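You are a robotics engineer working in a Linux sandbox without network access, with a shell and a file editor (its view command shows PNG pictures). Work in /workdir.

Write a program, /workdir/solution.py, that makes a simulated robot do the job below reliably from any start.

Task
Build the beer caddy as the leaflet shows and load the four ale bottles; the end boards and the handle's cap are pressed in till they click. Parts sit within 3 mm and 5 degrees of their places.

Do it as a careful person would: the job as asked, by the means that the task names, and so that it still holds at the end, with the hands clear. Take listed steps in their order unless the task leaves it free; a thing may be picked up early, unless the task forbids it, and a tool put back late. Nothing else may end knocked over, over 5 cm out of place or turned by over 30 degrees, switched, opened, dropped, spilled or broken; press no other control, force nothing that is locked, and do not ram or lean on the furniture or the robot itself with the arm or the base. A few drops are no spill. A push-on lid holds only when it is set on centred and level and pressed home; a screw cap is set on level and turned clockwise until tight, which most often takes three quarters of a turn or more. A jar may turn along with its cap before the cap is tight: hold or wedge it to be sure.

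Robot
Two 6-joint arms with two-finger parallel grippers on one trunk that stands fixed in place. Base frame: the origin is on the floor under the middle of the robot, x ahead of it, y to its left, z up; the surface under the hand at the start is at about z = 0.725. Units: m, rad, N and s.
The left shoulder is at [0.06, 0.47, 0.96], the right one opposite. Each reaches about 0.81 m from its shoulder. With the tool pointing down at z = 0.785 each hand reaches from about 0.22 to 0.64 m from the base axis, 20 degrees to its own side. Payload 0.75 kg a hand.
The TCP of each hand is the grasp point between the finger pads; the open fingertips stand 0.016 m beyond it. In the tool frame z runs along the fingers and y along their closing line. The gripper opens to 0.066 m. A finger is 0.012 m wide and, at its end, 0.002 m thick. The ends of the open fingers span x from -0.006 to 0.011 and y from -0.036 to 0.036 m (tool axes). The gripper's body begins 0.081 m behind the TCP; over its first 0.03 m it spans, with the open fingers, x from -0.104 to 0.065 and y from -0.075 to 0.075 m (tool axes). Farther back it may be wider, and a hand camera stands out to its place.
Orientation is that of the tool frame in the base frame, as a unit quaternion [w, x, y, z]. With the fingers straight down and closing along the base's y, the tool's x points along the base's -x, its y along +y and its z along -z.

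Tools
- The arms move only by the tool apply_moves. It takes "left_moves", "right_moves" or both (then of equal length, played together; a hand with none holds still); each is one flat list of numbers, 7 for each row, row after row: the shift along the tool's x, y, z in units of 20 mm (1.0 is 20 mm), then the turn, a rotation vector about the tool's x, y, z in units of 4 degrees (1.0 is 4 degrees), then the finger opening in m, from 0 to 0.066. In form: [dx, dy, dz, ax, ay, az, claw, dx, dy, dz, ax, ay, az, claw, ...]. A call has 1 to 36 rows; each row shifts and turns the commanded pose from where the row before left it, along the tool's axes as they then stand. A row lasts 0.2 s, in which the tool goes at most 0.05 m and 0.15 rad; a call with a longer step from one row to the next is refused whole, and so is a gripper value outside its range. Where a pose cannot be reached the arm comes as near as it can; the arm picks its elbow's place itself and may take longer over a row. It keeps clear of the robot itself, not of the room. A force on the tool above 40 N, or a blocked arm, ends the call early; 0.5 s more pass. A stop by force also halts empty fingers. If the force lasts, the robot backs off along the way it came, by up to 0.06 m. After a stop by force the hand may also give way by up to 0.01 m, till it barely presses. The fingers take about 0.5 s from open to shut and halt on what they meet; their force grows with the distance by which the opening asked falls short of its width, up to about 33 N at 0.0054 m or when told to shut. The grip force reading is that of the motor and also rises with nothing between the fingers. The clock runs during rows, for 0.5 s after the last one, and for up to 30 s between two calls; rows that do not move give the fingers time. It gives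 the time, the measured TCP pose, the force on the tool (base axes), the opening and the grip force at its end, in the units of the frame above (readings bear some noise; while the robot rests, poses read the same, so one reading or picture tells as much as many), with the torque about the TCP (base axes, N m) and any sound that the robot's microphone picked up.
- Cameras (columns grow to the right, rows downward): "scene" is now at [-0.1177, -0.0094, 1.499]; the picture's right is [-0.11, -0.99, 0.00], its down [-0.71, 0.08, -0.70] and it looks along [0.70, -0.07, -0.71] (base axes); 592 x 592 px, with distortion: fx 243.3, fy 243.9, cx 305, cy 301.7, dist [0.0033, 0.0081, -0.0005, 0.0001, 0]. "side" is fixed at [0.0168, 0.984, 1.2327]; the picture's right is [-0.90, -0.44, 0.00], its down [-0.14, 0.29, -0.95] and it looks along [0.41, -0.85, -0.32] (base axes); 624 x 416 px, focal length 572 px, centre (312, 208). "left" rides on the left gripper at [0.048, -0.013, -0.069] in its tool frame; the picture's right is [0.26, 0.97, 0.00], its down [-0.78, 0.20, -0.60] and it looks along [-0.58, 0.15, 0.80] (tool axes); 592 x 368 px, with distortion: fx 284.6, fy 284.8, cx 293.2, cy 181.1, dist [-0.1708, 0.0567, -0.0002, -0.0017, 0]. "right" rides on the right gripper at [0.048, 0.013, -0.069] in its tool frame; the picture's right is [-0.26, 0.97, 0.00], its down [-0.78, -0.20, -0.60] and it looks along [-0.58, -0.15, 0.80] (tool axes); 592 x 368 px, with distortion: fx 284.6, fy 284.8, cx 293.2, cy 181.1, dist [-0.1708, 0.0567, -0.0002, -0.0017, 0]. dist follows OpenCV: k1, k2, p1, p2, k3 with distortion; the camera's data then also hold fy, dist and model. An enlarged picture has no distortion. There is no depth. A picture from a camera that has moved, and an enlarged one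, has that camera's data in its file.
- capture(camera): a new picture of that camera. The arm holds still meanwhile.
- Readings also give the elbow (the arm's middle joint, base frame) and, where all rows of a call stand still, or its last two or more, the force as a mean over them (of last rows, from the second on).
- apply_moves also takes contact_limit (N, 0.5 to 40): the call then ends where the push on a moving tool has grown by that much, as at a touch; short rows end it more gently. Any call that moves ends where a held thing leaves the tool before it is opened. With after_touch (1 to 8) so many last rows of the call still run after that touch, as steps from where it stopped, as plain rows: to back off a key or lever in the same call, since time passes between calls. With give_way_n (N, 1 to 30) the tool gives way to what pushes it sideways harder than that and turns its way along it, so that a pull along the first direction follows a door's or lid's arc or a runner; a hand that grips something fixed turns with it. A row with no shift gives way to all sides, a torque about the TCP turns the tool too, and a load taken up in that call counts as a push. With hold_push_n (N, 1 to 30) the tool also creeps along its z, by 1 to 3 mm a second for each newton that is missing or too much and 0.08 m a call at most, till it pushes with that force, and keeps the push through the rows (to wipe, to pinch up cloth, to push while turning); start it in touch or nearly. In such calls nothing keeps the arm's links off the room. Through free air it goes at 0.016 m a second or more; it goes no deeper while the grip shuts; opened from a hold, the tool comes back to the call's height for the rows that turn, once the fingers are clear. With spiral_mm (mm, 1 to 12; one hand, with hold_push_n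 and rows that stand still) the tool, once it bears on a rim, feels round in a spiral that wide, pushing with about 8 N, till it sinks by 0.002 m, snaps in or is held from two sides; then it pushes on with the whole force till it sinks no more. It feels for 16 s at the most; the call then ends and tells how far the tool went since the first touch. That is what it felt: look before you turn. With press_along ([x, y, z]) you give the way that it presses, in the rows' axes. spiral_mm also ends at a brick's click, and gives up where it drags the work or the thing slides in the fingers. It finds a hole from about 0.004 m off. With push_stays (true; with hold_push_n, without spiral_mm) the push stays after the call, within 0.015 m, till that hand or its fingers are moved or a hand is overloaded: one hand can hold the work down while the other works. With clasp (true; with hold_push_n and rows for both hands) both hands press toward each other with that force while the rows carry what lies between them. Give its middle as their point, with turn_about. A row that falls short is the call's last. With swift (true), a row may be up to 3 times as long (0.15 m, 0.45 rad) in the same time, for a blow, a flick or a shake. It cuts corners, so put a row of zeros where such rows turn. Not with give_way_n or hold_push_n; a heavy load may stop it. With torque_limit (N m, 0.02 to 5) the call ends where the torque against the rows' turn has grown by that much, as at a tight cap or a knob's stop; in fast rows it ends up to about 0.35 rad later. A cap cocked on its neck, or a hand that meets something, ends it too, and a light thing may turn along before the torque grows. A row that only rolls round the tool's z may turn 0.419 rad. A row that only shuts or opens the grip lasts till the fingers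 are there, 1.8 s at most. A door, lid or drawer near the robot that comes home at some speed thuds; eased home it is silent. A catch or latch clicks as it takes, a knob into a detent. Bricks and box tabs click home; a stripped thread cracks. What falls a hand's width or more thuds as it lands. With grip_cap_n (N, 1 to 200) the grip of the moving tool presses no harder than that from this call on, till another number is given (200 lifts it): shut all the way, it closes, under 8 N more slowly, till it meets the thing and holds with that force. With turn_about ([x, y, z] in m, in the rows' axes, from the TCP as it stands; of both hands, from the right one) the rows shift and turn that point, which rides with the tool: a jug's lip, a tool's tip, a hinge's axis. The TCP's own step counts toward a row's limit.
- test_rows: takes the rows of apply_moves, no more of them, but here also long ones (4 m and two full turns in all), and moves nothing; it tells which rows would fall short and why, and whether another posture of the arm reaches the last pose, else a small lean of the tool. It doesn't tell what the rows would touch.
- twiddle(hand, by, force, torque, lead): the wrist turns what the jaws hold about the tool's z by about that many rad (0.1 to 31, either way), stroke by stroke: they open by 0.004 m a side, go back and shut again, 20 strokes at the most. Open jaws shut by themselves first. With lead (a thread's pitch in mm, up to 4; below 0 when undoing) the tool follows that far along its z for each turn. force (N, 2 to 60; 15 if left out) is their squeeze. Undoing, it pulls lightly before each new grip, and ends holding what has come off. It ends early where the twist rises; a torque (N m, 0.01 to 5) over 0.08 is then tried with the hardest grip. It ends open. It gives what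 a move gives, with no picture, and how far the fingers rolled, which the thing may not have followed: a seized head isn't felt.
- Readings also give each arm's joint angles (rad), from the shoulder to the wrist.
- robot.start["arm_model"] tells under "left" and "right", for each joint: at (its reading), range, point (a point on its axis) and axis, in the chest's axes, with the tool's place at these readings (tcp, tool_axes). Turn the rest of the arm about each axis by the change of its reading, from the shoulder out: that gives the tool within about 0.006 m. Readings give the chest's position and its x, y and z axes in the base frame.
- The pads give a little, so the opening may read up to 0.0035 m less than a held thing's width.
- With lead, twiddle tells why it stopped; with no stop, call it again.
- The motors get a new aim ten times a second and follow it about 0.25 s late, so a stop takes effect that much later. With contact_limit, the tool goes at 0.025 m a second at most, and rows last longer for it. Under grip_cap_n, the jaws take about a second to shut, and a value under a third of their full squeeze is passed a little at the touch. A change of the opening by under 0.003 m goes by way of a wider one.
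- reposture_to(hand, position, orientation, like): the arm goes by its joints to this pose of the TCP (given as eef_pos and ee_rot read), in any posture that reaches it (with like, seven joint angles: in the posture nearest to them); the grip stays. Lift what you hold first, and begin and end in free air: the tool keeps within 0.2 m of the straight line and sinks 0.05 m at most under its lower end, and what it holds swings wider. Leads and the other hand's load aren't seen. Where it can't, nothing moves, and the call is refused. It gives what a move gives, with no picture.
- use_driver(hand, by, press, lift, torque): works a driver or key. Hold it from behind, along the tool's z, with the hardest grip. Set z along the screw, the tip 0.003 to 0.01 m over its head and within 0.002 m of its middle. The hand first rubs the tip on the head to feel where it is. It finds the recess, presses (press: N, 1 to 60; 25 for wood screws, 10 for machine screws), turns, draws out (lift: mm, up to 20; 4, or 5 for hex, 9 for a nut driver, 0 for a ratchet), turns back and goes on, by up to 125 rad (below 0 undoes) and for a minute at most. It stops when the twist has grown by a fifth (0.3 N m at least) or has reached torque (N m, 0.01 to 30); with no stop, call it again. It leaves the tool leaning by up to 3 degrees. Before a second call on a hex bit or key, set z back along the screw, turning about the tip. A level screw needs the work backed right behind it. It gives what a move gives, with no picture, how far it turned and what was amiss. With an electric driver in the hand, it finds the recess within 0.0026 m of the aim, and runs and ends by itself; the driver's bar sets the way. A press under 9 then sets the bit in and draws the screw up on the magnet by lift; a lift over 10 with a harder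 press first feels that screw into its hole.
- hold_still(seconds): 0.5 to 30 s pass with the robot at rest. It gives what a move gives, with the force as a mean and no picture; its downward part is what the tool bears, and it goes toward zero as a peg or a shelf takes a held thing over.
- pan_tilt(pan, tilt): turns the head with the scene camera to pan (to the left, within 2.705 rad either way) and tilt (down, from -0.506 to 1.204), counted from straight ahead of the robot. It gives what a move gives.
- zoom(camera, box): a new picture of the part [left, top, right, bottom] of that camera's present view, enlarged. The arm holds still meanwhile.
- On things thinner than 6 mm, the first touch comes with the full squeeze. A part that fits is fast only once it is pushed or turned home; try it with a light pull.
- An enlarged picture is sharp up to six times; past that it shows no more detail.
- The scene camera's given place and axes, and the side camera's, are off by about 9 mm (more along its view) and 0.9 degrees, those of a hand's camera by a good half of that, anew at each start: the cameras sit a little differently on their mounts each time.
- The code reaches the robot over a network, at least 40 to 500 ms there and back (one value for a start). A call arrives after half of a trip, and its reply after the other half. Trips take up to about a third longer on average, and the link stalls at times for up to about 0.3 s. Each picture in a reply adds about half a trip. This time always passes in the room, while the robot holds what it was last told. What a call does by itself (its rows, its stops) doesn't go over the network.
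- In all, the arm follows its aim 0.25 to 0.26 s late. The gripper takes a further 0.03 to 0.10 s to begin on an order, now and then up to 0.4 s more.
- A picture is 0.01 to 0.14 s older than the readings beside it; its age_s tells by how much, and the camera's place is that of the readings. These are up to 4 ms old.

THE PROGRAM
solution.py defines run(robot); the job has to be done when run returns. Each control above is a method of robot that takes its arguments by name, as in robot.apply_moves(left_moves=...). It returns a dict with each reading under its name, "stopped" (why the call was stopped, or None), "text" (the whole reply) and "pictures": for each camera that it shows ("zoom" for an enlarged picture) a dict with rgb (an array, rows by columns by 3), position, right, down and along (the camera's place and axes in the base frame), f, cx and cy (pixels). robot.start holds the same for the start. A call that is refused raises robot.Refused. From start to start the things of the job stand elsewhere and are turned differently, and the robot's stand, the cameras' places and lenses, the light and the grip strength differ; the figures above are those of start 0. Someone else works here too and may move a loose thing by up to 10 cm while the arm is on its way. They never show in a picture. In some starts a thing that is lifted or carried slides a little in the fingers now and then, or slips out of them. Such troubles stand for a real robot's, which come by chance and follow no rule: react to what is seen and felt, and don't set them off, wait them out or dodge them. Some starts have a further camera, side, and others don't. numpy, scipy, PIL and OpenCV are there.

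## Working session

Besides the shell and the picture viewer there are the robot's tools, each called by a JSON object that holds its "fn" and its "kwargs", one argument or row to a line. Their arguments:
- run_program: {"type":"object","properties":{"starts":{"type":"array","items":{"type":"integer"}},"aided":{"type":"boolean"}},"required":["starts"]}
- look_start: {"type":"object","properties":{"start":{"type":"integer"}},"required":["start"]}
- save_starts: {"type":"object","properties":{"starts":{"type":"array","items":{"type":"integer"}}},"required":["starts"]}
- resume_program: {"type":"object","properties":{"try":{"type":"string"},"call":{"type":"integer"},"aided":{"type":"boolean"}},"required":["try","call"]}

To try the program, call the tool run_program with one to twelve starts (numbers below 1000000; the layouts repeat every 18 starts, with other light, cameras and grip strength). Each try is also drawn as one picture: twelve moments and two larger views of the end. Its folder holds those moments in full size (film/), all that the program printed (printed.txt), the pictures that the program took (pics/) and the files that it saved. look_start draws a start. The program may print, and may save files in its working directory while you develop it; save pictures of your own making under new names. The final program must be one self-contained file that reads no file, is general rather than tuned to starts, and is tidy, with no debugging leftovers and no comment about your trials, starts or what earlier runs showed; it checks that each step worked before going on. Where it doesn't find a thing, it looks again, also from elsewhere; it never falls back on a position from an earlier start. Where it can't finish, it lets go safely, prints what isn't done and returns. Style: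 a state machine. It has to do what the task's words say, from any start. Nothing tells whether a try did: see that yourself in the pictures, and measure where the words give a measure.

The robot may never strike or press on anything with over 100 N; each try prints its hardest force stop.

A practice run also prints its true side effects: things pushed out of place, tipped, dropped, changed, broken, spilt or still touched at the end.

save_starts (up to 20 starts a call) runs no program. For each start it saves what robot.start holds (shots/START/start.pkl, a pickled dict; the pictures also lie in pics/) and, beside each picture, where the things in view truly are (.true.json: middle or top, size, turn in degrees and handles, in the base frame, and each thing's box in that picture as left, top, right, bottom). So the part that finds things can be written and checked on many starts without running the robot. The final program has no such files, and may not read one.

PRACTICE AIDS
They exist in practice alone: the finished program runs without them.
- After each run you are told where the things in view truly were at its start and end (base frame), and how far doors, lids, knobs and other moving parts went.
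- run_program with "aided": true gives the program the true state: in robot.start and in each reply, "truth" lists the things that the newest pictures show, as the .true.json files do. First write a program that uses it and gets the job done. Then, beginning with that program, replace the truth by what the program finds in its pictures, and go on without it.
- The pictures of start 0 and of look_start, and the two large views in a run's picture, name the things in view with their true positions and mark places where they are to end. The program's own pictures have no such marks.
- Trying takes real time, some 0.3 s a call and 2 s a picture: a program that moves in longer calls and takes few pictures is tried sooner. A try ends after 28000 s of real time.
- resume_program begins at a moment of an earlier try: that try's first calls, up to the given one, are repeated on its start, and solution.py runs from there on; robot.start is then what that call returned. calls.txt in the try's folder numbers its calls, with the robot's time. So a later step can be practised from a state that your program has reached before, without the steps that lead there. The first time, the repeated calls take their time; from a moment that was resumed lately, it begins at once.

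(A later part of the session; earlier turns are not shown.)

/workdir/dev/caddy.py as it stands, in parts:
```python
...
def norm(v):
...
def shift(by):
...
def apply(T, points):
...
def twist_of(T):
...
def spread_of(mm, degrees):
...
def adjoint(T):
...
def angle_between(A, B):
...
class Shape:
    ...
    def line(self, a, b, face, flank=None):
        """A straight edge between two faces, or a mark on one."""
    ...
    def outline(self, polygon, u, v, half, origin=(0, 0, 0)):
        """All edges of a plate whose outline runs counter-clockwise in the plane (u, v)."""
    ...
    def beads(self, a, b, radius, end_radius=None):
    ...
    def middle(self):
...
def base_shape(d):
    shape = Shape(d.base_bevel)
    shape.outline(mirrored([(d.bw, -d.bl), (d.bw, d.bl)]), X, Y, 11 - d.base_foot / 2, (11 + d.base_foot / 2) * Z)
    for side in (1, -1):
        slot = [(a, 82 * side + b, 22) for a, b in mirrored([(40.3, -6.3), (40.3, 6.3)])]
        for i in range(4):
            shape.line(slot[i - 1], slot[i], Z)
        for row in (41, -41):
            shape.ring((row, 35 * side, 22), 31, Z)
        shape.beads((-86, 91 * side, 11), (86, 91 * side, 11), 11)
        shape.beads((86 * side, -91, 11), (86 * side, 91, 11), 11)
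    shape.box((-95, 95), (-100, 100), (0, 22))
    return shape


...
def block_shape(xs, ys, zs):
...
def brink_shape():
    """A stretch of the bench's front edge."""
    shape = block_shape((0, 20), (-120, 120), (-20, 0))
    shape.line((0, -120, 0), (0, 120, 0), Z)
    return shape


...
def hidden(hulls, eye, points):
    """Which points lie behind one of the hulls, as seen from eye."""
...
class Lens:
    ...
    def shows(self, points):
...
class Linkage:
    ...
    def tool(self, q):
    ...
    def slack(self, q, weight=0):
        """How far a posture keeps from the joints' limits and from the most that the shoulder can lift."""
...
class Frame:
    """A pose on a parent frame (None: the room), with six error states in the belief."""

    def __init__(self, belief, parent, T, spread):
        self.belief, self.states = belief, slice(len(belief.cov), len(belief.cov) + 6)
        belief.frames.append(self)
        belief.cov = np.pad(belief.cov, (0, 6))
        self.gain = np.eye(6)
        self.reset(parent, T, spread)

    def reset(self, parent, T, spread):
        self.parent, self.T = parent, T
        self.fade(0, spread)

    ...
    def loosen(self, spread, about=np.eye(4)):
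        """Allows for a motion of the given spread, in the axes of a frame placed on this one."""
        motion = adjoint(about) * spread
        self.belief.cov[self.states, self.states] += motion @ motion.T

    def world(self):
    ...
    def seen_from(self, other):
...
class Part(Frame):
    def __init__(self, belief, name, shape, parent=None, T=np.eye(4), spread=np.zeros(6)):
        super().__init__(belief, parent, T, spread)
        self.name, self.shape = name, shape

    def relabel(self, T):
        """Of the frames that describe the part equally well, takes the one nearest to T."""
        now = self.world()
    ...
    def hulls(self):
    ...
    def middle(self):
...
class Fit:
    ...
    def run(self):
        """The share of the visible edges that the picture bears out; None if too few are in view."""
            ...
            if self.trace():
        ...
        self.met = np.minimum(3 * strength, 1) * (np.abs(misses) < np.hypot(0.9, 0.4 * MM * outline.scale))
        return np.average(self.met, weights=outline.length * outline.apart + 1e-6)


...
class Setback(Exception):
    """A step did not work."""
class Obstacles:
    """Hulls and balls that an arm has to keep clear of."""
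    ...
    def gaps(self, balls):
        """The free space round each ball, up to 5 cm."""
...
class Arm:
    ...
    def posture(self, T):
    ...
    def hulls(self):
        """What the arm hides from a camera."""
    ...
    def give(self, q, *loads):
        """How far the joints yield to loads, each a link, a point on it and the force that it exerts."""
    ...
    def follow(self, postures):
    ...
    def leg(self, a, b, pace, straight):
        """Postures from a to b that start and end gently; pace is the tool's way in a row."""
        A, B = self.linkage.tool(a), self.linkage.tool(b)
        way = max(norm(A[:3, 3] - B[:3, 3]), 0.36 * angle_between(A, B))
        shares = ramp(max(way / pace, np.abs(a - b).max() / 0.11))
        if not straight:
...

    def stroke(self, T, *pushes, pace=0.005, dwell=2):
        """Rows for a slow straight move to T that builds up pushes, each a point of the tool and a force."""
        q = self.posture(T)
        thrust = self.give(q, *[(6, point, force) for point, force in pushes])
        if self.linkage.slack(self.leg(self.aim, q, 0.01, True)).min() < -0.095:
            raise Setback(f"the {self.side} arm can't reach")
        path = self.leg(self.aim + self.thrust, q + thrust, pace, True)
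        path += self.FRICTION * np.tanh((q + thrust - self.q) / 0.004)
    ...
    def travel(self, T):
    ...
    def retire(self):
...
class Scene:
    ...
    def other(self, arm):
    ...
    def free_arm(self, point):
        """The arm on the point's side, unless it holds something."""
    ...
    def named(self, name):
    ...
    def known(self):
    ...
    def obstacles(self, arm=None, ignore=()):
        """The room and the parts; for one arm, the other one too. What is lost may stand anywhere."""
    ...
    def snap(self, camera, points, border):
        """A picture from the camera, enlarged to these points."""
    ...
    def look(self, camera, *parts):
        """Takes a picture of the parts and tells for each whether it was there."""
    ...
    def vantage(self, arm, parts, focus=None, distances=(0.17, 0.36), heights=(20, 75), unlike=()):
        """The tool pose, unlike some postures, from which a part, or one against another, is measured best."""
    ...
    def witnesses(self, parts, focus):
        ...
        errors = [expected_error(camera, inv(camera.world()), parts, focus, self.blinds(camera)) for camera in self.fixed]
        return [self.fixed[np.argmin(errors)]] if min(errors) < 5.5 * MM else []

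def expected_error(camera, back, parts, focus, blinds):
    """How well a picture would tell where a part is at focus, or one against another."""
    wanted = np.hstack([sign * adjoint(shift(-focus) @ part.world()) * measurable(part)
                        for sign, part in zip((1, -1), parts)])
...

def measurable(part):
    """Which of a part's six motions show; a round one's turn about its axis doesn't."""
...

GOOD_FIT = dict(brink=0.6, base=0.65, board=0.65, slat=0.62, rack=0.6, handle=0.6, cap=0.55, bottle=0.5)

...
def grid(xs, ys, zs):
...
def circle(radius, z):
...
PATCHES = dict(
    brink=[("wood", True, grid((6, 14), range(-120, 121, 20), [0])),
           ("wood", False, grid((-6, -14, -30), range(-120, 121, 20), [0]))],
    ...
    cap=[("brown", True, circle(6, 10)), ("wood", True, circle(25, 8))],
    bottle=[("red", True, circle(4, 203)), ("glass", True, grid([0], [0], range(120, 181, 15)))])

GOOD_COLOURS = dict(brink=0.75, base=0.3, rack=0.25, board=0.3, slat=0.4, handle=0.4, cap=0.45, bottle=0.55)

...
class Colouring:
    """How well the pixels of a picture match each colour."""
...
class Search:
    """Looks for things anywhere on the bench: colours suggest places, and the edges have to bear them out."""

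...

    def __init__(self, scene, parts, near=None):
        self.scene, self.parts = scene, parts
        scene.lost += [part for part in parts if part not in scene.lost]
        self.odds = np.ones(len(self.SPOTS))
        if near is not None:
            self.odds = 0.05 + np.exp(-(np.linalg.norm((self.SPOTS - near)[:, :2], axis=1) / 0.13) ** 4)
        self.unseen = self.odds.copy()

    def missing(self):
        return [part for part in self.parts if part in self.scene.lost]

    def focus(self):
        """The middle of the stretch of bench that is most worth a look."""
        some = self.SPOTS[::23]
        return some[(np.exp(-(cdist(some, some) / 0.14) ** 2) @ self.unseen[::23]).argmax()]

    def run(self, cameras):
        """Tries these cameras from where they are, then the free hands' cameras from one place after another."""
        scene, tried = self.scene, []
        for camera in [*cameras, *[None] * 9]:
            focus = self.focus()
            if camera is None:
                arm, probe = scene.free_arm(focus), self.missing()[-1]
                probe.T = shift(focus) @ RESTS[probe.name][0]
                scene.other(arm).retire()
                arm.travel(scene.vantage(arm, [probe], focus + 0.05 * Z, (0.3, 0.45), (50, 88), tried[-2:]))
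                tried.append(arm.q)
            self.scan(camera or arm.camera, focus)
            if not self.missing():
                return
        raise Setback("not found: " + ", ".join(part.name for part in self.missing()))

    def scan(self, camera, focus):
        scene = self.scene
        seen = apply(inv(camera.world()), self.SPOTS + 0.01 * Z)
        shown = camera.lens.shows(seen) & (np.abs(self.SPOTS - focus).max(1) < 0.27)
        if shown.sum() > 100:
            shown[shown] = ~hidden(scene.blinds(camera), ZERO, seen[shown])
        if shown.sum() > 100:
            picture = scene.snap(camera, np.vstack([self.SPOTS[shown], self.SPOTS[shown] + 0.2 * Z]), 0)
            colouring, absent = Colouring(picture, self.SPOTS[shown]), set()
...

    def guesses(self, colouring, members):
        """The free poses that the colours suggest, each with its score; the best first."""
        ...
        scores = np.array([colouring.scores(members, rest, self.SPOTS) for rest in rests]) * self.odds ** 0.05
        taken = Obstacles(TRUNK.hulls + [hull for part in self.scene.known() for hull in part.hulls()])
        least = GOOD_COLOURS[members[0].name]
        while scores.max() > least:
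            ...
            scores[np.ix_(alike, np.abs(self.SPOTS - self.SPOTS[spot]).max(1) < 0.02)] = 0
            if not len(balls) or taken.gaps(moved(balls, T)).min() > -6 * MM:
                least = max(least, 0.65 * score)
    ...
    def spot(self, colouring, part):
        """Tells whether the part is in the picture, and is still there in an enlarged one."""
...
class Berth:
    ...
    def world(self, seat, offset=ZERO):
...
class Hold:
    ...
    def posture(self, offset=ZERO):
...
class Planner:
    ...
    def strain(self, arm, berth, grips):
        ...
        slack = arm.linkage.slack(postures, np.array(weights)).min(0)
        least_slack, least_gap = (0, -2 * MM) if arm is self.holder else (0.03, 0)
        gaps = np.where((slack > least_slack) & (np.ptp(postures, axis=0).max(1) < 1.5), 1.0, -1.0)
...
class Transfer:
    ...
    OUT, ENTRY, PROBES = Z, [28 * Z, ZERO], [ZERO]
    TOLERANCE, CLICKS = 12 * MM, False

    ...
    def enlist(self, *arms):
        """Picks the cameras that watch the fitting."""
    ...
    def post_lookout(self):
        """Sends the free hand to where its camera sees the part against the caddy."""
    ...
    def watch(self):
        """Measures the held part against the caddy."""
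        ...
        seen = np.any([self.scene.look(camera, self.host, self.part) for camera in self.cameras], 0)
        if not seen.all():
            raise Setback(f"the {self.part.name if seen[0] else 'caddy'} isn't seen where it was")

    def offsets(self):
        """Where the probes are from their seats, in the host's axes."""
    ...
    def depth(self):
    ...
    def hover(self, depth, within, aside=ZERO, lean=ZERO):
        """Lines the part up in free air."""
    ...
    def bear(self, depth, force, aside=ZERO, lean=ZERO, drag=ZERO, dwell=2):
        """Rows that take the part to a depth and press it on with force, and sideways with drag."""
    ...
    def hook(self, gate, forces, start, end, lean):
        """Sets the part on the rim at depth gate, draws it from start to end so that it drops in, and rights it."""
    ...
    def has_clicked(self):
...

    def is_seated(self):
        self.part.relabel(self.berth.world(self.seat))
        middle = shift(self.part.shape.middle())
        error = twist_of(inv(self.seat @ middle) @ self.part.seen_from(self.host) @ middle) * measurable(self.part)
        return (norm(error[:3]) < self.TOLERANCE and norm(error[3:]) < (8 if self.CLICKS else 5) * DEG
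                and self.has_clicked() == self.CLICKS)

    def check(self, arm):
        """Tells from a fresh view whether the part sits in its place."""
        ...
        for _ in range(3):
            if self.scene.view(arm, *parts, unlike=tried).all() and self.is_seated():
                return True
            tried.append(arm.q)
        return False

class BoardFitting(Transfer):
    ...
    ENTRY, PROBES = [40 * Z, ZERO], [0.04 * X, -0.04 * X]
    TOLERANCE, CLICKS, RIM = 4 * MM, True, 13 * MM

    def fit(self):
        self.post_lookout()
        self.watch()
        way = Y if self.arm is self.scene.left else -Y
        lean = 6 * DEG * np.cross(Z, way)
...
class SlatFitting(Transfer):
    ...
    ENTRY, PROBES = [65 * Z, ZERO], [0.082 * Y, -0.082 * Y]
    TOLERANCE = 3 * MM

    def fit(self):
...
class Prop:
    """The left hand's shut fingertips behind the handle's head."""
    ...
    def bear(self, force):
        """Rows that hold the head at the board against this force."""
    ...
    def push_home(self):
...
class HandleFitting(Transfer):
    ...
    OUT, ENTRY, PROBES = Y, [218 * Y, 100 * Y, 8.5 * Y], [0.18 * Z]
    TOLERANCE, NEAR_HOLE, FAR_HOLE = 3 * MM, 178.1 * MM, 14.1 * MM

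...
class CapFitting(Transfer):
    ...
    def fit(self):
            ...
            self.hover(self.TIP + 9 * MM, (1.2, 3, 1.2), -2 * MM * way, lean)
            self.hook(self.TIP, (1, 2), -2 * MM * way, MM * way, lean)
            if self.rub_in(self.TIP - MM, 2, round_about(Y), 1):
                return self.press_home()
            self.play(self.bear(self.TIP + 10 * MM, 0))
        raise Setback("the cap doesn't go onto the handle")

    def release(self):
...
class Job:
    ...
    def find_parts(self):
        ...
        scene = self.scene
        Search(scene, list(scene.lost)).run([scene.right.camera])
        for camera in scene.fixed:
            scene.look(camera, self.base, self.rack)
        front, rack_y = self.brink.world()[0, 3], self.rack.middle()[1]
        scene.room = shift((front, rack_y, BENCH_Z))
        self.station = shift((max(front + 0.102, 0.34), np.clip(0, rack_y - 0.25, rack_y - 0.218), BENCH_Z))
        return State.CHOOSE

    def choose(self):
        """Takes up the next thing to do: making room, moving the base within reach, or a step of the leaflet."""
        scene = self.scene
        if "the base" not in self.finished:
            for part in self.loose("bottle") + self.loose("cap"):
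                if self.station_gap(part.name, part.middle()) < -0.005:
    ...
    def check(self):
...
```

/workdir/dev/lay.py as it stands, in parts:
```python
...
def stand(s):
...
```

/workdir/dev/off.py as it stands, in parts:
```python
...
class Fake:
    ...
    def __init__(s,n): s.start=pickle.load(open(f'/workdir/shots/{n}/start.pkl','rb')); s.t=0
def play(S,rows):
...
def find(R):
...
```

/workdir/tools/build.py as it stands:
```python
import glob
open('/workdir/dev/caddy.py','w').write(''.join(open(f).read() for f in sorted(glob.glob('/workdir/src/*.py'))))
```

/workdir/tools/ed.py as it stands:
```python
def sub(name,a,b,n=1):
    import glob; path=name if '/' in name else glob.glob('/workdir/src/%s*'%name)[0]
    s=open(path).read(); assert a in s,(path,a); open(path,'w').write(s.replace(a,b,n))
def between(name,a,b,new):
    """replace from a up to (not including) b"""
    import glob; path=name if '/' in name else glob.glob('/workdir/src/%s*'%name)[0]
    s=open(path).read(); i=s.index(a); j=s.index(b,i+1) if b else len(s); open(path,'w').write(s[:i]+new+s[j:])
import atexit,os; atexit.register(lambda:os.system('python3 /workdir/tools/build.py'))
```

```bash
cd /workdir/tools && python3 - <<'E'
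from ed import *
between('h','    def __init__(self, scene, parts, near','    def missing','''    def __init__(self, scene, parts, near=None):
        self.scene, self.parts = scene, parts
        scene.lost += [part for part in parts if part not in scene.lost]
        self.odds = 1.0 * (scene.obstacles().gaps(np.c_[self.SPOTS + 0.005 * Z, 0 * self.SPOTS[:, 0]]) > -0.0151)
        if near is not None:
            self.odds = 0.05 + np.exp(-(np.linalg.norm((self.SPOTS - near)[:, :2], axis=1) / 0.13) ** 4)
        self.unseen = self.odds.copy()

''')
between('h','    def __init__(self, scene, parts, near','    def guesses','''    def __init__(self, scene, parts, near=None):
        self.scene, self.parts, self.odds = scene, parts, np.ones(len(self.SPOTS))
        scene.lost += [part for part in parts if part not in scene.lost]
        self.taken = Obstacles(TRUNK.hulls + [hull for part in scene.known() for hull in part.hulls()])
        if near is not None:
            self.odds = 0.05 + np.exp(-(np.linalg.norm((self.SPOTS - near)[:, :2], axis=1) / 0.13) ** 4)
        free = self.taken.gaps(np.c_[self.SPOTS + 0.005 * Z, np.zeros(len(self.SPOTS))]) > 0
        self.unseen = self.odds * free * (self.SPOTS[:, 0] > scene.room[0, 3])

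    def missing(self):
        return [part for part in self.parts if part in self.scene.lost]

    def run(self, cameras):
        """Tries these cameras from where they are, then the free hands' cameras from one place after another."""
        for camera in itertools.chain(cameras, self.round_trip()):
            self.scan(camera)
            if not self.missing():
                return
        raise Setback(f"a {self.parts[0].name} isn't found")

    def round_trip(self):
        """Takes a hand's camera to the stretch of bench that is most worth a look, again and again."""
        scene, some, tried = self.scene, self.SPOTS[::23], []
        for _ in range(8):
            focus = some[(np.exp(-(cdist(some, some) / 0.14) ** 2) @ self.unseen[::23]).argmax()]
            arm, probe = scene.free_arm(focus), self.missing()[0]
            probe.T = shift(focus) @ RESTS[probe.name][0]
            self.unseen[np.linalg.norm(self.SPOTS - focus, axis=1) < 0.15] *= 0.7
            scene.other(arm).retire()
            arm.travel(scene.vantage(arm, [probe], distances=(0.3, 0.48), heights=(45, 88), unlike=tried[-2:]))
            tried.append(arm.q)
            yield arm.camera

    def scan(self, camera):
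        scene, size = self.scene, np.ptp(self.parts[0].shape.corners, axis=0)
        shown, back, blinds = self.unseen > 0.1 * self.unseen.max(), inv(camera.world()), scene.blinds(camera)
        for height in (0.01, size[2]):
            seen = apply(back, self.SPOTS[shown] + height * Z)
            shown[shown] = camera.lens.shows(seen) & ~hidden(blinds, ZERO, seen)
            if shown.sum() < 100:
                return
        picture = scene.snap(camera, np.vstack([self.SPOTS[shown], self.SPOTS[shown] + size[2] * Z]), size.max() / 2)
        colouring = Colouring(picture, self.SPOTS[shown])
        self.unseen[shown] *= 0.3
        while self.missing() and self.spot(colouring, self.missing()[0]):
            pass

''')
sub('h','''        taken = Obstacles(TRUNK.hulls + [hull for part in self.scene.known() for hull in part.hulls()])
''','')
sub('h','if not len(balls) or taken.gaps','if not len(balls) or self.taken.gaps')
sub('h','Looks for things anywhere','Looks for things of a kind anywhere')
sub('h','range(-120, 121, 20)','range(-220, 221, 20)',2)
sub('h','("glass", True, grid([0], [0], range(120, 181, 15)))','("glass", True, np.vstack([circle(20, 125), circle(4, 160)]))')
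sub('h','brink=0.75','brink=0.6')
sub('h','bottle=0.55','bottle=0.5')
between('b','    """A stretch of the bench','    return shape','''    """A stretch of the bench's front edge; its balls fill the air before it, where nothing can stand."""
    shape = block_shape((0, 20), (-200, 200), (-20, 0))
    shape.line((0, -200, 0), (0, 200, 0), Z)
    for x in (-30, -150):
        shape.beads((x, -700, 10), (x, 700, 10), 20)
''')
between('k','        Search(scene, list(scene.lost))','        return State.CHOOSE','''        for camera in scene.fixed:
            scene.look(camera, self.base)
        for name in ("brink", "rack", "bottle", "cap"):
            missing = [part for part in scene.named(name) if part in scene.lost]
            if missing:
                Search(scene, missing).run([scene.right.camera] if name == "brink" else scene.fixed)
            for part in missing if name != "brink" else []:
                self.find(part)
            scene.room[0, 3] = self.brink.world()[0, 3]
        front, rack_y = scene.room[:2, 3] = scene.room[0, 3], self.rack.middle()[1]
        self.station = shift((max(front + 0.098, 0.34), np.clip(0, rack_y - 0.25, rack_y - 0.218), BENCH_Z))
''')
# fit penalty, spin
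sub('e','''        return np.average(self.met, weights=outline.length * outline.apart + 1e-6)''','''        by_chance = 0.3 * norm(self.moved) / np.sqrt(len(outline))
        return np.average(self.met, weights=outline.length * outline.apart + 1e-6) - by_chance''')
sub('e','''        motion = adjoint(about) * spread
''','''        motion = self.measurable[:, None] * adjoint(about) * spread
''')
sub('e','''in the belief."""

''','''in the belief."""

    measurable = np.ones(6)

''')
sub('e','''        self.name, self.shape = name, shape
''','''        self.name, self.shape = name, shape
        if len(SYMMETRIES.get(name, ())) > 2:
            self.measurable = np.array([1, 1, 1, 1, 1, 0])
''')
between('g','def measurable','GOOD_FIT =','')
sub('g','measurable(part)','part.measurable'); sub('j','measurable(self.part)','self.part.measurable')
sub('g','5.5 * MM else','10 * MM else')
sub('f','''        A, B = self.linkage.tool(a), self.linkage.tool(b)
        way = max(norm(A[:3, 3] - B[:3, 3]), 0.36 * angle_between(A, B))
''','''        A, *_, B = stages = self.linkage.tool(np.linspace(a, b, 2 if straight else 6))
        way = sum(max(norm((T - S)[:3, 3]), 0.36 * angle_between(S, T)) for S, T in zip(stages, stages[1:]))
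''')
sub('f','''    def stroke(self, T, *pushes, pace=0.005, dwell=2):
        """Rows for a slow straight move to T that builds up pushes, each a point of the tool and a force."""
        q = self.posture(T)
        thrust = self.give(q, *[(6, point, force) for point, force in pushes])
        if self.linkage.slack(self.leg(self.aim, q, 0.01, True)).min() < -0.095:
            raise Setback(f"the {self.side} arm can't reach")
''','''    def nearby(self, T):
        """The posture for a pose that is to be reached in a straight line."""
        q = self.posture(T)
        if self.linkage.slack(self.leg(self.aim, q, 0.01, True)).min() < -0.095 or np.abs(q - self.aim).max() > 3:
            raise Setback(f"the {self.side} arm can't reach")
        return q

    def stroke(self, T, *pushes, pace=0.005, dwell=2):
        """Rows for a slow straight move to T that builds up pushes, each a point of the tool and a force."""
        q = self.nearby(T)
        thrust = self.give(q, *[(6, point, force) for point, force in pushes])
''')
sub('f','''            q = self.posture(T)
            self.follow([*self.leg''','''            q = self.nearby(T)
            self.follow([*self.leg''')
sub('i','(0, -2 * MM) if arm','(0, -5 * MM) if arm')
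sub('j','''        if not seen.all():
            raise Setback(f"the {self.part.name if seen[0] else 'caddy'} isn't seen where it was")''','''        if not seen.all() and self.scene.other(self.arm).camera in self.cameras:
            raise Setback(f"the {self.part.name if seen[0] else 'caddy'} isn't seen where it was")''')
between('j','''        self.post_lookout()
        self.watch()
        self.prop''','            self.hook(self.TIP','''        for way in (-Z, X, Z, -X):
            lean = -10 * DEG * np.cross(self.out, way)
            self.post_lookout()
            self.watch()
            self.hover(self.TIP + 9 * MM, (1.2, 3, 1.2), -2 * MM * way, lean)
            self.prop = Prop(self.scene, self.scene.named("handle")[0])
            self.enlist(self.arm)
''')
sub('j','''            self.play(self.bear(self.TIP + 10 * MM, 0))
''','''            self.play(self.bear(self.TIP + 10 * MM, 0))
            self.prop.push_home()
''')
E
cd ../dev; python3 off.py 9 | cut -c1-150 | tail -3; cd ..; grep "see .* NO" runs/039_start37/log.txt runs/039_start45/log.txt | grep -v "0.00/" | cut -c14-120; grep "seated" runs/039_start37/log.txt runs/039_start45/log.txt | cut -c14-100; grep -c "^      see" runs/039_start37/log.txt;  ls runs/039_start37/pics/*.png | wc -l
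```

```text
  the front left bottle r[  0  -6 199] z[ 0.   0.9 -0.5] cost 1.7 cpu 1
  the front right bottle r[  0  -6 185] z[ 0.   0.8 -0.6] cost 1.0 cpu 1
  sim 840 cpu 14 11
t37/log.txt:      see 76 side cap NO 0.53/90/z1 0.52/89/z1 0.53/88/z0 moved 0.0 mm 0.0 deg
t37/log.txt:      see 295 left base NO 0.58/151/z1 0.63/156/z1 0.60/151/z1 moved 0.0 mm 0.0 deg
t37/log.txt:      see 517 right base NO 0.64/141/z1 0.62/143/z2 0.62/143/z2 moved 0.0 mm 0.0 deg
t37/log.txt:      see 521 right base NO 0.56/137/z1 0.56/136/z1 0.54/137/z1 moved 0.0 mm 0.0 deg
t45/log.txt:      see 214 side slat NO 0.61/69/z1 0.64/69/z1 0.64/65/z1 moved 0.0 mm 0.0 deg
t45/log.txt:      see 218 side slat NO 0.52/50/z1 0.61/49/z1 0.63/51/z0 moved 0.0 mm 0.0 deg
t45/log.txt:      see 226 side slat NO 0.38/37/z1 0.47/34/z1 0.59/34/z1 moved 0.0 mm 0.0 deg
t45/log.txt:      see 230 side slat NO 0.28/20/z1 0.37/36/z3 0.38/37/z2 moved 0.0 mm 0.0 deg
t37/log.txt:  seated? [-1.6 -1.3  0.   0.   0.   0.2]
t37/log.txt:  seated? [-0.9 -3.3 -0.   0.  -0.   0.5]
t37/log.txt:  seated? [ 0.7  0.2  0.6  0.2 -0.1 -0.1]
t37/log.txt:  seated? [ 0.3 -0.9 -0.9  0.5  0.3  0.6]
t37/log.txt:  seated? [ 0.1  0.1 -0.1  0.3  0.5 -0.1]
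t37/log.txt:  seated? [ 0.1 -1.3 -0.   1.1 -0.3  0.4]
t37/log.txt:  seated? [-1.  -1.5 -1.8 -0.  -0.1 -1.4]
t37/log.txt:  seated? [-1.9 -3.3  0.   0.   0.   1.2]
t37/log.txt:  seated? [ 1.6  1.  -0.8 -0.2  1.   0.6]
t37/log.txt:  seated? [-0.9 -1.2 -0.5 -0.4  0.1 -0.1]
t37/log.txt:  seated? [-2.2 -4.9 -0.9  2.2 -0.3  3.6]
t37/log.txt:  seated? [-2.  -4.3 -1.2  2.1 -0.4  2.7]
t37/log.txt:  seated? [ 0.8 -0.9 -1.  -0.8  0.6 -0.4]
t37/log.txt:  seated? [ 1.8 -4.1 -1.4  0.8  0.6  0.6]
t45/log.txt:  seated? [ 0.6 -1.8  0.   0.  -0.   0.1]
t45/log.txt:  seated? [ 0.   0.2 -0.4 -0.1  0.3  0.1]
t45/log.txt:  seated? [ 0.9 -0.4  0.3 -0.  -0.2  0.1]
t45/log.txt:  seated? [-0.3  1.1 -0.2 -0.6  0.4  0.3]
t45/log.txt:  seated? [ 1.1 -0.2 -0.1  0.   0.4 -0. ]
t45/log.txt:  seated? [-1.1 -1.3 -0.8 -0.2 -0.4  0.4]
438
277
```

```bash
cd /workdir/tools && python3 - <<'E'
from ed import *
between('j','    def is_seated','    def check(self','''    def is_seated(self):
        """A part that is all the way in is held in line by its seat, so only its depth is judged finely."""
        self.part.relabel(self.berth.world(self.seat))
        tilt = twist_of(inv(self.seat) @ self.part.seen_from(self.host))[3:] * self.part.measurable[3:]
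        return (self.depth() < self.TOLERANCE and np.abs(self.offsets()).max() < 12 * MM and norm(tilt) < 8 * DEG
                and self.has_clicked() == self.CLICKS)

''')
sub('j','''and self.is_seated():
''','''and self.is_seated():
                if self.host:
                    self.part.reset(self.host, self.seat, spread_of(self.PLAY, 0.3))
''')
sub('j','TOLERANCE, CLICKS = 12 * MM, False','TOLERANCE, PLAY, CLICKS = 3 * MM, 1, False')
sub('j','TOLERANCE, CLICKS, RIM = 4 * MM, True, 13 * MM','PLAY, CLICKS, RIM = 0.3, True, 13 * MM')
sub('j','''    TOLERANCE = 3 * MM
''','''    TOLERANCE, PLAY = 2 * MM, 0.6
''')
sub('j','TOLERANCE, NEAR_HOLE, FAR_HOLE = 3 * MM, ','NEAR_HOLE, FAR_HOLE = ')
E
cd ../dev; python3 off.py 9 | cut -c1-150 | tail -1
```

```text
  sim 852 cpu 12 11
```

{"fn": "run_program", "kwargs": {
  "starts": [56,63,65,52,50,40,44,51],
  "aided": true
}}

```text
start 56: the program ran to its end; ended at 769 s after 283 calls; force stops 0; side effects: ale is still touched; picture: runs/040_start56/film.png
truly, at the start (base frame, m): caddy base middle [0.514, -0.049, 0.736], turned -91.0 degrees; caddy slat middle [0.424, 0.2, 0.753], turned -89.0 degrees; caddy slat middle [0.469, 0.2, 0.753], turned -89.0 degrees; caddy handle middle [0.369, 0.193, 0.751], turned 1.0 degrees; ale bottle middle [0.475, -0.204, 0.828], turned -102.0 degrees; ale bottle middle [0.454, -0.312, 0.828], turned 155.0 degrees; ale bottle middle [0.354, -0.067, 0.828], turned 25.0 degrees; ale bottle middle [0.555, -0.315, 0.828], turned -117.0 degrees; caddy end board middle [0.516, 0.201, 0.837], turned 1.0 degrees; caddy end board middle [0.566, 0.202, 0.837], turned 1.0 degrees; handle end cap middle [0.379, -0.216, 0.734], turned 154.0 degrees; parts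 rack middle [0.464, 0.2, 0.745], turned -89.0 degrees; mill hopper middle [0.44, -0.425, 0.752], turned -90.0 degrees; mill spindle middle [0.565, -0.43, 0.791], turned -90.0 degrees; whole butter stick middle [0.39, 0.4, 0.747], turned -90.0 degrees; spindle rest middle [0.565, -0.43, 0.733], turned -90.0 degrees
truly, at the end (base frame, m): caddy base middle [0.512, -0.015, 0.736], turned -94.0 degrees; caddy slat middle [0.424, 0.2, 0.753], turned -89.0 degrees; caddy slat middle [0.469, 0.2, 0.753], turned -89.0 degrees; caddy handle middle [0.369, 0.193, 0.751], turned 1.0 degrees; ale bottle middle [0.634, -0.066, 0.755], turned 1.0 degrees; ale bottle middle [0.454, -0.312, 0.828], turned 155.0 degrees; ale bottle middle [0.255, -0.097, 0.8], turned 35.0 degrees; ale bottle middle [0.555, -0.315, 0.828], turned -117.0 degrees; caddy end board middle [0.507, -0.097, 0.838], turned -94.0 degrees; caddy end board middle [0.518, 0.066, 0.838], turned 86.0 degrees; handle end cap middle [0.379, -0.216, 0.734], turned 154.0 degrees; parts rack middle [0.464, 0.2, 0.745], turned -89.0 degrees; whole butter stick middle [0.39, 0.4, 0.747], turned -90.0 degrees; butter board middle [0.39, 0.445, 0.728], turned -90.0 degrees; half butter stick middle [0.39, 0.522, 0.747], turned -90.0 degrees; leaflet middle [0.731, 0.007, 0.832], turned -89.0 degrees
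DONE 3

start 63: the program ran to its end; ended at 537 s after 258 calls; force stops 0; side effects: none; picture: runs/040_start63/film.png
truly, at the start (base frame, m): caddy base middle [0.432, 0.051, 0.736], turned 0.0 degrees; caddy slat middle [0.397, 0.3, 0.753], turned -90.0 degrees; caddy slat middle [0.442, 0.3, 0.753], turned -90.0 degrees; caddy handle middle [0.342, 0.295, 0.751], turned 0.0 degrees; ale bottle middle [0.394, -0.127, 0.828], turned -68.0 degrees; ale bottle middle [0.383, -0.216, 0.828], turned -173.0 degrees; ale bottle middle [0.522, -0.099, 0.828], turned -67.0 degrees; ale bottle middle [0.539, -0.215, 0.828], turned -75.0 degrees; caddy end board middle [0.489, 0.3, 0.837], turned 0.0 degrees; caddy end board middle [0.539, 0.3, 0.837], turned 0.0 degrees; handle end cap middle [0.314, -0.174, 0.734], turned -6.0 degrees; mill hopper middle [0.39, -0.325, 0.752], turned -90.0 degrees; mill spindle middle [0.515, -0.33, 0.791], turned -90.0 degrees; spindle rest middle [0.515, -0.33, 0.733], turned -90.0 degrees; parts rack middle [0.437, 0.3, 0.745], turned -90.0 degrees; mill drawer middle [0.378, -0.42, 0.746], turned -90.0 degrees
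truly, at the end (base frame, m): caddy base middle [0.432, 0.051, 0.736], turned 0.0 degrees; caddy slat middle [0.397, 0.3, 0.753], turned -90.0 degrees; caddy slat middle [0.442, 0.3, 0.753], turned -90.0 degrees; caddy handle middle [0.342, 0.295, 0.751], turned 0.0 degrees; ale bottle middle [0.394, -0.127, 0.828], turned -68.0 degrees; ale bottle middle [0.383, -0.216, 0.828], turned -173.0 degrees; ale bottle middle [0.522, -0.099, 0.828], turned -67.0 degrees; ale bottle middle [0.539, -0.215, 0.828], turned -75.0 degrees; caddy end board middle [0.489, 0.3, 0.837], turned 0.0 degrees; caddy end board middle [0.539, 0.3, 0.837], turned 0.0 degrees; handle end cap middle [0.314, -0.174, 0.734], turned -6.0 degrees; mill hopper middle [0.39, -0.325, 0.752], turned -90.0 degrees; mill drawer middle [0.378, -0.42, 0.746], turned -90.0 degrees; mill spindle middle [0.515, -0.33, 0.791], turned -90.0 degrees; parts rack middle [0.437, 0.3, 0.745], turned -90.0 degrees; leaflet middle [0.659, 0.07, 0.83], turned -90.0 degrees
DONE 0

start 65: the program ran to its end; ended at 623 s after 261 calls; force stops 3, the hardest at 49 N; side effects: mill spindle tipped; mill spindle was pushed out of place; mill hopper was pushed out of place; picture: runs/040_start65/film.png
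truly, at the start (base frame, m): caddy base middle [0.515, 0.065, 0.736], turned -90.0 degrees; caddy slat middle [0.43, 0.295, 0.753], turned -87.0 degrees; caddy slat middle [0.475, 0.297, 0.753], turned -87.0 degrees; caddy handle middle [0.376, 0.287, 0.751], turned 3.0 degrees; ale bottle middle [0.401, -0.096, 0.828], turned 81.0 degrees; ale bottle middle [0.565, -0.191, 0.828], turned -89.0 degrees; ale bottle middle [0.57, -0.088, 0.828], turned 78.0 degrees; ale bottle middle [0.42, -0.239, 0.828], turned -75.0 degrees; caddy end board middle [0.522, 0.3, 0.837], turned 3.0 degrees; caddy end board middle [0.572, 0.303, 0.837], turned 3.0 degrees; handle end cap middle [0.469, -0.108, 0.734], turned -173.0 degrees; mill hopper middle [0.44, -0.325, 0.752], turned -90.0 degrees; parts rack middle [0.47, 0.297, 0.745], turned -87.0 degrees; mill spindle middle [0.565, -0.33, 0.791], turned -90.0 degrees; mill drawer middle [0.428, -0.42, 0.746], turned -90.0 degrees; spindle rest middle [0.565, -0.33, 0.733], turned -90.0 degrees
truly, at the end (base frame, m): caddy base middle [0.515, 0.065, 0.736], turned -90.0 degrees; caddy slat middle [0.43, 0.295, 0.753], turned -87.0 degrees; caddy slat middle [0.475, 0.297, 0.753], turned -87.0 degrees; caddy handle middle [0.376, 0.287, 0.751], turned 3.0 degrees; ale bottle middle [0.621, -0.172, 0.828], turned 92.0 degrees; ale bottle middle [0.479, -0.288, 0.755], turned -51.0 degrees; ale bottle middle [0.57, -0.088, 0.828], turned 78.0 degrees; ale bottle middle [0.418, -0.238, 0.828], turned -77.0 degrees; caddy end board middle [0.522, 0.3, 0.837], turned 3.0 degrees; caddy end board middle [0.572, 0.303, 0.837], turned 3.0 degrees; handle end cap middle [0.469, -0.108, 0.734], turned -173.0 degrees; spindle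 rest middle [0.565, -0.33, 0.733], turned -90.0 degrees; mill spindle middle [0.604, -0.383, 0.742], turned -162.0 degrees; burr ring middle [0.565, -0.425, 0.735], turned -90.0 degrees; mill drawer middle [0.426, -0.437, 0.746], turned -93.0 degrees; salt mill base middle [0.55, -0.545, 0.766], turned -90.0 degrees
DONE 0

start 52: the program ran to its end; ended at 663 s after 256 calls; force stops 0; side effects: none; picture: runs/040_start52/film.png
truly, at the start (base frame, m): caddy base middle [0.515, 0.115, 0.736], turned -90.0 degrees; caddy slat middle [0.446, 0.359, 0.753], turned -92.0 degrees; caddy slat middle [0.491, 0.357, 0.753], turned -92.0 degrees; caddy handle middle [0.391, 0.355, 0.751], turned -2.0 degrees; ale bottle middle [0.39, -0.179, 0.828], turned -5.0 degrees; ale bottle middle [0.506, -0.066, 0.828], turned 99.0 degrees; ale bottle middle [0.371, 0.167, 0.828], turned 176.0 degrees; ale bottle middle [0.403, -0.088, 0.828], turned 175.0 degrees; caddy end board middle [0.538, 0.356, 0.837], turned -2.0 degrees; caddy end board middle [0.588, 0.355, 0.837], turned -2.0 degrees; handle end cap middle [0.363, 0.015, 0.734], turned -145.0 degrees; parts rack middle [0.486, 0.357, 0.745], turned -92.0 degrees; whole butter stick middle [0.39, 0.55, 0.747], turned -90.0 degrees; mill hopper middle [0.44, -0.275, 0.752], turned -90.0 degrees; butter board middle [0.39, 0.595, 0.728], turned -90.0 degrees; microwave dish middle [0.49, 0.595, 0.748], turned -90.0 degrees
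truly, at the end (base frame, m): caddy base middle [0.515, 0.115, 0.736], turned -90.0 degrees; caddy slat middle [0.446, 0.359, 0.753], turned -92.0 degrees; caddy slat middle [0.491, 0.357, 0.753], turned -92.0 degrees; caddy handle middle [0.391, 0.355, 0.751], turned -2.0 degrees; ale bottle middle [0.39, -0.179, 0.828], turned -5.0 degrees; ale bottle middle [0.506, -0.066, 0.828], turned 99.0 degrees; ale bottle middle [0.371, 0.167, 0.828], turned 176.0 degrees; ale bottle middle [0.403, -0.088, 0.828], turned 175.0 degrees; caddy end board middle [0.538, 0.356, 0.837], turned -2.0 degrees; caddy end board middle [0.588, 0.355, 0.837], turned -2.0 degrees; handle end cap middle [0.363, 0.015, 0.734], turned -145.0 degrees; mill drawer middle [0.428, -0.37, 0.746], turned -90.0 degrees; mill hopper middle [0.44, -0.275, 0.752], turned -90.0 degrees; whole butter stick middle [0.39, 0.55, 0.747], turned -90.0 degrees; mill spindle middle [0.565, -0.28, 0.791], turned -90.0 degrees; salt mill base middle [0.55, -0.495, 0.766], turned -90.0 degrees
DONE 0

start 50: the program ran to its end; ended at 1418 s after 520 calls; force stops 0; side effects: ale broken; spilled 297 ml or g; something was spilt; picture: runs/040_start50/film.png
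truly, at the start (base frame, m): caddy base middle [0.563, -0.087, 0.736], turned -91.0 degrees; caddy slat middle [0.479, 0.146, 0.753], turned -95.0 degrees; caddy slat middle [0.523, 0.142, 0.753], turned -95.0 degrees; caddy handle middle [0.423, 0.145, 0.751], turned -5.0 degrees; ale bottle middle [0.51, -0.246, 0.828], turned 161.0 degrees; ale bottle middle [0.445, -0.347, 0.828], turned 6.0 degrees; ale bottle middle [0.607, -0.264, 0.828], turned -73.0 degrees; ale bottle middle [0.638, -0.386, 0.828], turned 7.0 degrees; caddy end board middle [0.57, 0.138, 0.837], turned -5.0 degrees; caddy end board middle [0.62, 0.134, 0.837], turned -5.0 degrees; handle end cap middle [0.424, -0.042, 0.734], turned -113.0 degrees; mill drawer middle [0.478, -0.57, 0.746], turned -90.0 degrees; parts rack middle [0.518, 0.143, 0.745], turned -95.0 degrees; salt mill base middle [0.6, -0.695, 0.766], turned -90.0 degrees; whole butter stick middle [0.44, 0.35, 0.747], turned -90.0 degrees; mill hopper middle [0.49, -0.475, 0.752], turned -90.0 degrees
truly, at the end (base frame, m): caddy base middle [0.461, -0.083, 0.736], turned -91.0 degrees; caddy slat middle [0.54, -0.085, 0.807], turned -91.0 degrees; caddy slat middle [0.382, -0.082, 0.807], turned -91.0 degrees; caddy handle middle [0.461, -0.083, 0.918], turned -1.0 degrees; ale bottle middle [0.51, -0.246, 0.828], turned 161.0 degrees; ale bottle middle [-5.904, 2.737, -59.912], turned 35.0 degrees; ale bottle middle [0.607, -0.264, 0.828], turned -73.0 degrees; ale bottle middle [0.638, -0.386, 0.828], turned 7.0 degrees; caddy end board middle [0.46, -0.165, 0.838], turned -91.0 degrees; caddy end board middle [0.462, -0.001, 0.838], turned 89.0 degrees; handle end cap middle [0.459, -0.183, 0.918], turned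 -1.0 degrees; parts rack middle [0.522, 0.142, 0.745], turned -95.0 degrees; whole butter stick middle [0.44, 0.35, 0.747], turned -90.0 degrees; half butter stick middle [0.44, 0.472, 0.747], turned -90.0 degrees; butter board middle [0.44, 0.395, 0.728], turned -90.0 degrees; vent plug middle [0.427, 0.59, 0.74], turned -90.0 degrees
DONE 7

start 40: the program ran to its end; ended at 582 s after 251 calls; force stops 0; side effects: none; picture: runs/040_start40/film.png
truly, at the start (base frame, m): caddy base middle [0.413, 0.104, 0.736], turned -92.0 degrees; caddy slat middle [0.345, 0.343, 0.753], turned -88.0 degrees; caddy slat middle [0.39, 0.344, 0.753], turned -88.0 degrees; caddy handle middle [0.29, 0.336, 0.751], turned 2.0 degrees; ale bottle middle [0.364, -0.076, 0.828], turned -69.0 degrees; ale bottle middle [0.449, -0.171, 0.828], turned 153.0 degrees; ale bottle middle [0.459, -0.063, 0.828], turned -98.0 degrees; ale bottle middle [0.253, -0.228, 0.828], turned -80.0 degrees; caddy end board middle [0.437, 0.346, 0.837], turned 2.0 degrees; caddy end board middle [0.486, 0.347, 0.837], turned 2.0 degrees; handle end cap middle [0.268, -0.051, 0.734], turned -147.0 degrees; egg middle [0.657, 0.498, 1.076], turned 17.0 degrees; side plate middle [0.665, 0.5, 1.06], turned 90.0 degrees; parts rack middle [0.385, 0.344, 0.745], turned -88.0 degrees; mill hopper middle [0.34, -0.275, 0.752], turned -90.0 degrees; mill spindle middle [0.465, -0.28, 0.791], turned -90.0 degrees
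truly, at the end (base frame, m): caddy base middle [0.413, 0.104, 0.736], turned -92.0 degrees; caddy slat middle [0.345, 0.343, 0.753], turned -88.0 degrees; caddy slat middle [0.39, 0.344, 0.753], turned -88.0 degrees; caddy handle middle [0.29, 0.336, 0.751], turned 2.0 degrees; ale bottle middle [0.364, -0.076, 0.828], turned -69.0 degrees; ale bottle middle [0.449, -0.171, 0.828], turned 153.0 degrees; ale bottle middle [0.459, -0.063, 0.828], turned -98.0 degrees; ale bottle middle [0.253, -0.228, 0.828], turned -80.0 degrees; caddy end board middle [0.437, 0.346, 0.837], turned 2.0 degrees; caddy end board middle [0.486, 0.347, 0.837], turned 2.0 degrees; handle end cap middle [0.268, -0.051, 0.734], turned -147.0 degrees; egg middle [0.657, 0.498, 1.076], turned 17.0 degrees; mill drawer middle [0.328, -0.37, 0.746], turned -90.0 degrees; mill spindle middle [0.465, -0.28, 0.791], turned -90.0 degrees; side plate middle [0.665, 0.5, 1.06], turned 90.0 degrees; mill hopper middle [0.34, -0.275, 0.752], turned -90.0 degrees
DONE 0

start 44: the program ran to its end; ended at 562 s after 224 calls; force stops 8, the hardest at 50 N; side effects: none; picture: runs/040_start44/film.png
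truly, at the start (base frame, m): caddy base middle [0.469, -0.107, 0.736], turned -91.0 degrees; caddy slat middle [0.399, 0.146, 0.753], turned -93.0 degrees; caddy slat middle [0.444, 0.143, 0.753], turned -93.0 degrees; caddy handle middle [0.344, 0.143, 0.751], turned -3.0 degrees; ale bottle middle [0.534, -0.302, 0.828], turned 65.0 degrees; ale bottle middle [0.44, -0.368, 0.828], turned -74.0 degrees; ale bottle middle [0.334, -0.266, 0.828], turned 92.0 degrees; ale bottle middle [0.311, -0.149, 0.828], turned -67.0 degrees; caddy end board middle [0.491, 0.14, 0.837], turned -3.0 degrees; caddy end board middle [0.541, 0.137, 0.837], turned -3.0 degrees; handle end cap middle [0.445, -0.259, 0.734], turned -45.0 degrees; parts rack middle [0.439, 0.143, 0.745], turned -93.0 degrees; mill hopper middle [0.39, -0.475, 0.752], turned -90.0 degrees; mill spindle middle [0.515, -0.48, 0.791], turned -90.0 degrees; spindle rest middle [0.515, -0.48, 0.733], turned -90.0 degrees; whole butter stick middle [0.34, 0.35, 0.747], turned -90.0 degrees
truly, at the end (base frame, m): caddy base middle [0.47, -0.077, 0.736], turned -90.0 degrees; caddy slat middle [0.399, 0.146, 0.753], turned -93.0 degrees; caddy slat middle [0.444, 0.143, 0.753], turned -93.0 degrees; caddy handle middle [0.344, 0.143, 0.751], turned -3.0 degrees; ale bottle middle [0.581, -0.256, 0.755], turned -10.0 degrees; ale bottle middle [0.44, -0.368, 0.828], turned -74.0 degrees; ale bottle middle [0.335, -0.267, 0.828], turned 91.0 degrees; ale bottle middle [0.407, -0.238, 0.755], turned -128.0 degrees; caddy end board middle [0.47, -0.159, 0.838], turned -90.0 degrees; caddy end board middle [0.541, 0.137, 0.837], turned -3.0 degrees; handle end cap middle [0.499, -0.192, 0.734], turned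 -3.0 degrees; egg middle [0.707, 0.298, 1.076], turned 17.0 degrees; side plate middle [0.715, 0.3, 1.06], turned 90.0 degrees; parts rack middle [0.439, 0.143, 0.745], turned -93.0 degrees; mill hopper middle [0.39, -0.475, 0.752], turned -90.0 degrees; mill spindle middle [0.515, -0.48, 0.791], turned -90.0 degrees
DONE 2

start 51: the simulator could not run this start; take another
```

```bash
cd /workdir && python3 tools/sum.py
```

```text
== 040_start52
FIND_PARTS: a brink isn't found FIND_PARTS: a brink isn't found FIND_PARTS: a brink isn't found FIND_PARTS: a brink isn't found FIND_PARTS: a brink isn't found FIND_PARTS: a brink isn't found FIND_PARTS: a brink isn't found FIND_PARTS: a brink isn't found Not done: the right end board, the left end board, the back slat, the front slat, the handle, the handle's cap, the back left bott END DONE call 256 t 662 cpu 33 finished 0
== 040_start63
FIND_PARTS: a brink isn't found FIND_PARTS: a brink isn't found FIND_PARTS: a brink isn't found FIND_PARTS: a brink isn't found FIND_PARTS: a brink isn't found FIND_PARTS: a brink isn't found FIND_PARTS: a brink isn't found FIND_PARTS: a brink isn't found Not done: the right end board, the left end board, the back slat, the front slat, the handle, the handle's cap, the back left bott END DONE call 258 t 537 cpu 30 finished 0
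== 040_start51
FIND_PARTS: a brink isn't found FIND_PARTS: a brink isn't found CHOOSE: there is no place to put the bottle aside CHOOSE: there is no place to put the bottle aside CHOOSE: there is no place to put the bottle aside CHOOSE: there is no place to put the bottle aside CHOOSE: there is no place to put the bottle aside CHOOSE: there is no place to put the bottle aside Not done: the right end board, the left end board, the back slat, the front slat, the handle, the handle's cap, the back left bott END DONE call 119 t 233 cpu 1954 finished 0
== 040_start65
FIND_PARTS: a brink isn't found FIND_PARTS: a brink isn't found FIND_PARTS: a brink isn't found aside bottle@160[{CHECK: the bottle doesn't sit in its place}{!! call 188 t 414.4 None {'the right wrist leant on something, up to 11 N': ''}}{!! call 211 t 479.2 stopped in row 6 (right hand): the force on the tool passed its limit at 49 N (the readings are from after the}{CHECK: stopped in row 6 (right hand): the force on the tool passed its limit at 49 N (the readings are from after the stop); the c}{CHECK: the bottle doesn't sit in its place}{!! call 260 t 620.7 stopped in row 36 (right hand): the force on the tool passed its limit at 40 N (the readings are from after th}{CHECK: stopped in row 36 (right hand): the force on the tool passed its limit at 40 N (the readings are from after the stop); the }{!! call 261 t 622.8 stopped in row 7 (right hand): the force on the tool passed its limit at 40 N (the readings are from after the}{RECOVER: stopped in row 7 (right hand): the force on the tool passed its limit at 40 N (the readings are from after the stop); the}{Not done: the right end board, the left end board, the back slat, the front slat, the handle, the handle's cap, the back left bott}{END DONE call 261 t 623 cpu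 31 finished 0}]
== 040_start40
FIND_PARTS: a brink isn't found FIND_PARTS: a brink isn't found FIND_PARTS: a brink isn't found FIND_PARTS: a brink isn't found FIND_PARTS: a brink isn't found FIND_PARTS: a brink isn't found FIND_PARTS: a brink isn't found FIND_PARTS: a brink isn't found Not done: the right end board, the left end board, the back slat, the front slat, the handle, the handle's cap, the back left bott END DONE call 251 t 582 cpu 30 finished 0
== 040_start56
base@51[{!! call 62 t 137.8 stopped in row 6 (right hand): the held thing left the tool; the commanded pose is now the measured one {'stopp}{CARRY: stopped in row 6 (right hand): the held thing left the tool; the commanded pose is now the measured one}{CHECK: the base doesn't sit in its place}{!! call 102 t 244.8 stopped in row 6 (right hand): the held thing left the tool; the commanded pose is now the measured one {'stop}{CARRY: stopped in row 6 (right hand): the held thing left the tool; the commanded pose is now the measured one}{CHECK: the base doesn't sit in its place}] right board@154[>h*] left board@207[h*] back slat@239[{PLAN: there is no way to move the slat}{PLAN: there is no way to move the slat}{PLAN: there is no way to move the slat}{PLAN: there is no way to move the slat}{PLAN: there is no way to move the slat}{PLAN: there is no way to move the slat}{PLAN: there is no way to move the slat}{PLAN: there is no way to move the slat}{Not done: the back slat, the front slat, the handle, the handle's cap, the back left bottle, the back right bottle, the front left}{END DONE call 283 t 768 cpu 29 finished 3}]
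== 040_start44
base@52[{!! call 67 t 126.1 stopped in row 4 (right hand): the held thing left the tool; the commanded pose is now the measured one {'stopp}{CARRY: stopped in row 4 (right hand): the held thing left the tool; the commanded pose is now the measured one}{!! call 82 t 161.5 stopped in row 6 (right hand): the held thing left the tool; the commanded pose is now the measured one {'stopp}{CARRY: stopped in row 6 (right hand): the held thing left the tool; the commanded pose is now the measured one}] right board@105[>h*] left board@165[{!! call 169 t 366.1 stopped in row 22 (left hand): the force on the tool passed its limit at 44 N (the readings are from after the}{GRASP: stopped in row 22 (left hand): the force on the tool passed its limit at 44 N (the readings are from after the stop); the c}{!! call 179 t 396.1 stopped in row 3 (left hand): the force on the tool passed its limit at 41 N (the readings are from after the }{GRASP: stopped in row 3 (left hand): the force on the tool passed its limit at 41 N (the readings are from after the stop); the co}{!! call 188 t 425.6 stopped in row 18 (left hand): the force on the tool passed its limit at 48 N (the readings are from after the}{GRASP: stopped in row 18 (left hand): the force on the tool passed its limit at 48 N (the readings are from after the stop); the c}{!! call 195 t 456.8 stopped in row 18 (left hand): the force on the tool passed its limit at 50 N (the readings are from after the}{GRASP: stopped in row 18 (left hand): the force on the tool passed its limit at 50 N (the readings are from after the stop); the c}{!! call 202 t 481.6 stopped in row 19 (left hand): the force on the tool passed its limit at 45 N (the readings are from after the}{GRASP: stopped in row 19 (left hand): the force on the tool passed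 its limit at 45 N (the readings are from after the stop); the c}{!! call 209 t 505.3 stopped in row 18 (left hand): the force on the tool passed its limit at 45 N (the readings are from after the}{GRASP: stopped in row 18 (left hand): the force on the tool passed its limit at 45 N (the readings are from after the stop); the c}{!! call 217 t 534.5 stopped in row 19 (left hand): the force on the tool passed its limit at 45 N (the readings are from after the}{GRASP: stopped in row 19 (left hand): the force on the tool passed its limit at 45 N (the readings are from after the stop); the c}{!! call 224 t 561.9 stopped in row 19 (left hand): the force on the tool passed its limit at 46 N (the readings are from after the}{GRASP: stopped in row 19 (left hand): the force on the tool passed its limit at 46 N (the readings are from after the stop); the c}{Not done: the left end board, the back slat, the front slat, the handle, the handle's cap, the back left bottle, the back right bo}{END DONE call 224 t 562 cpu 30 finished 2}]
== 040_start50
FIND_PARTS: the left arm has no place to look from aside cap@57[] base@80[{GRASP: the base is no longer seen where it was}] right board@112[>h*] left board@168[hwwh*] back slat@237[>w] front slat@310[w] handle@372[hhh] handle's cap@442[{!! call 462 t 1055.5 None {'the right wrist leant on something, up to 5 N': ''}}{!! call 466 t 1061.2 None {'the right wrist leant on something, up to 5 N': ''}}{!! call 470 t 1067.4 None {'the right wrist leant on something, up to 5 N': ''}}h*{!! call 487 t 1117.1 None {'heard': 'crash'}}] back left bottle@488[{PLAN: there is no way to move the bottle}{PLAN: there is no way to move the bottle}{PLAN: there is no way to move the bottle}{PLAN: there is no way to move the bottle}{PLAN: there is no way to move the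 bottle}{PLAN: there is no way to move the bottle}{PLAN: there is no way to move the bottle}{PLAN: there is no way to move the bottle}{Not done: the back left bottle, the back right bottle, the front left bottle, the front right bottle}{END DONE call 520 t 1418 cpu 11975 finished 7}]
```

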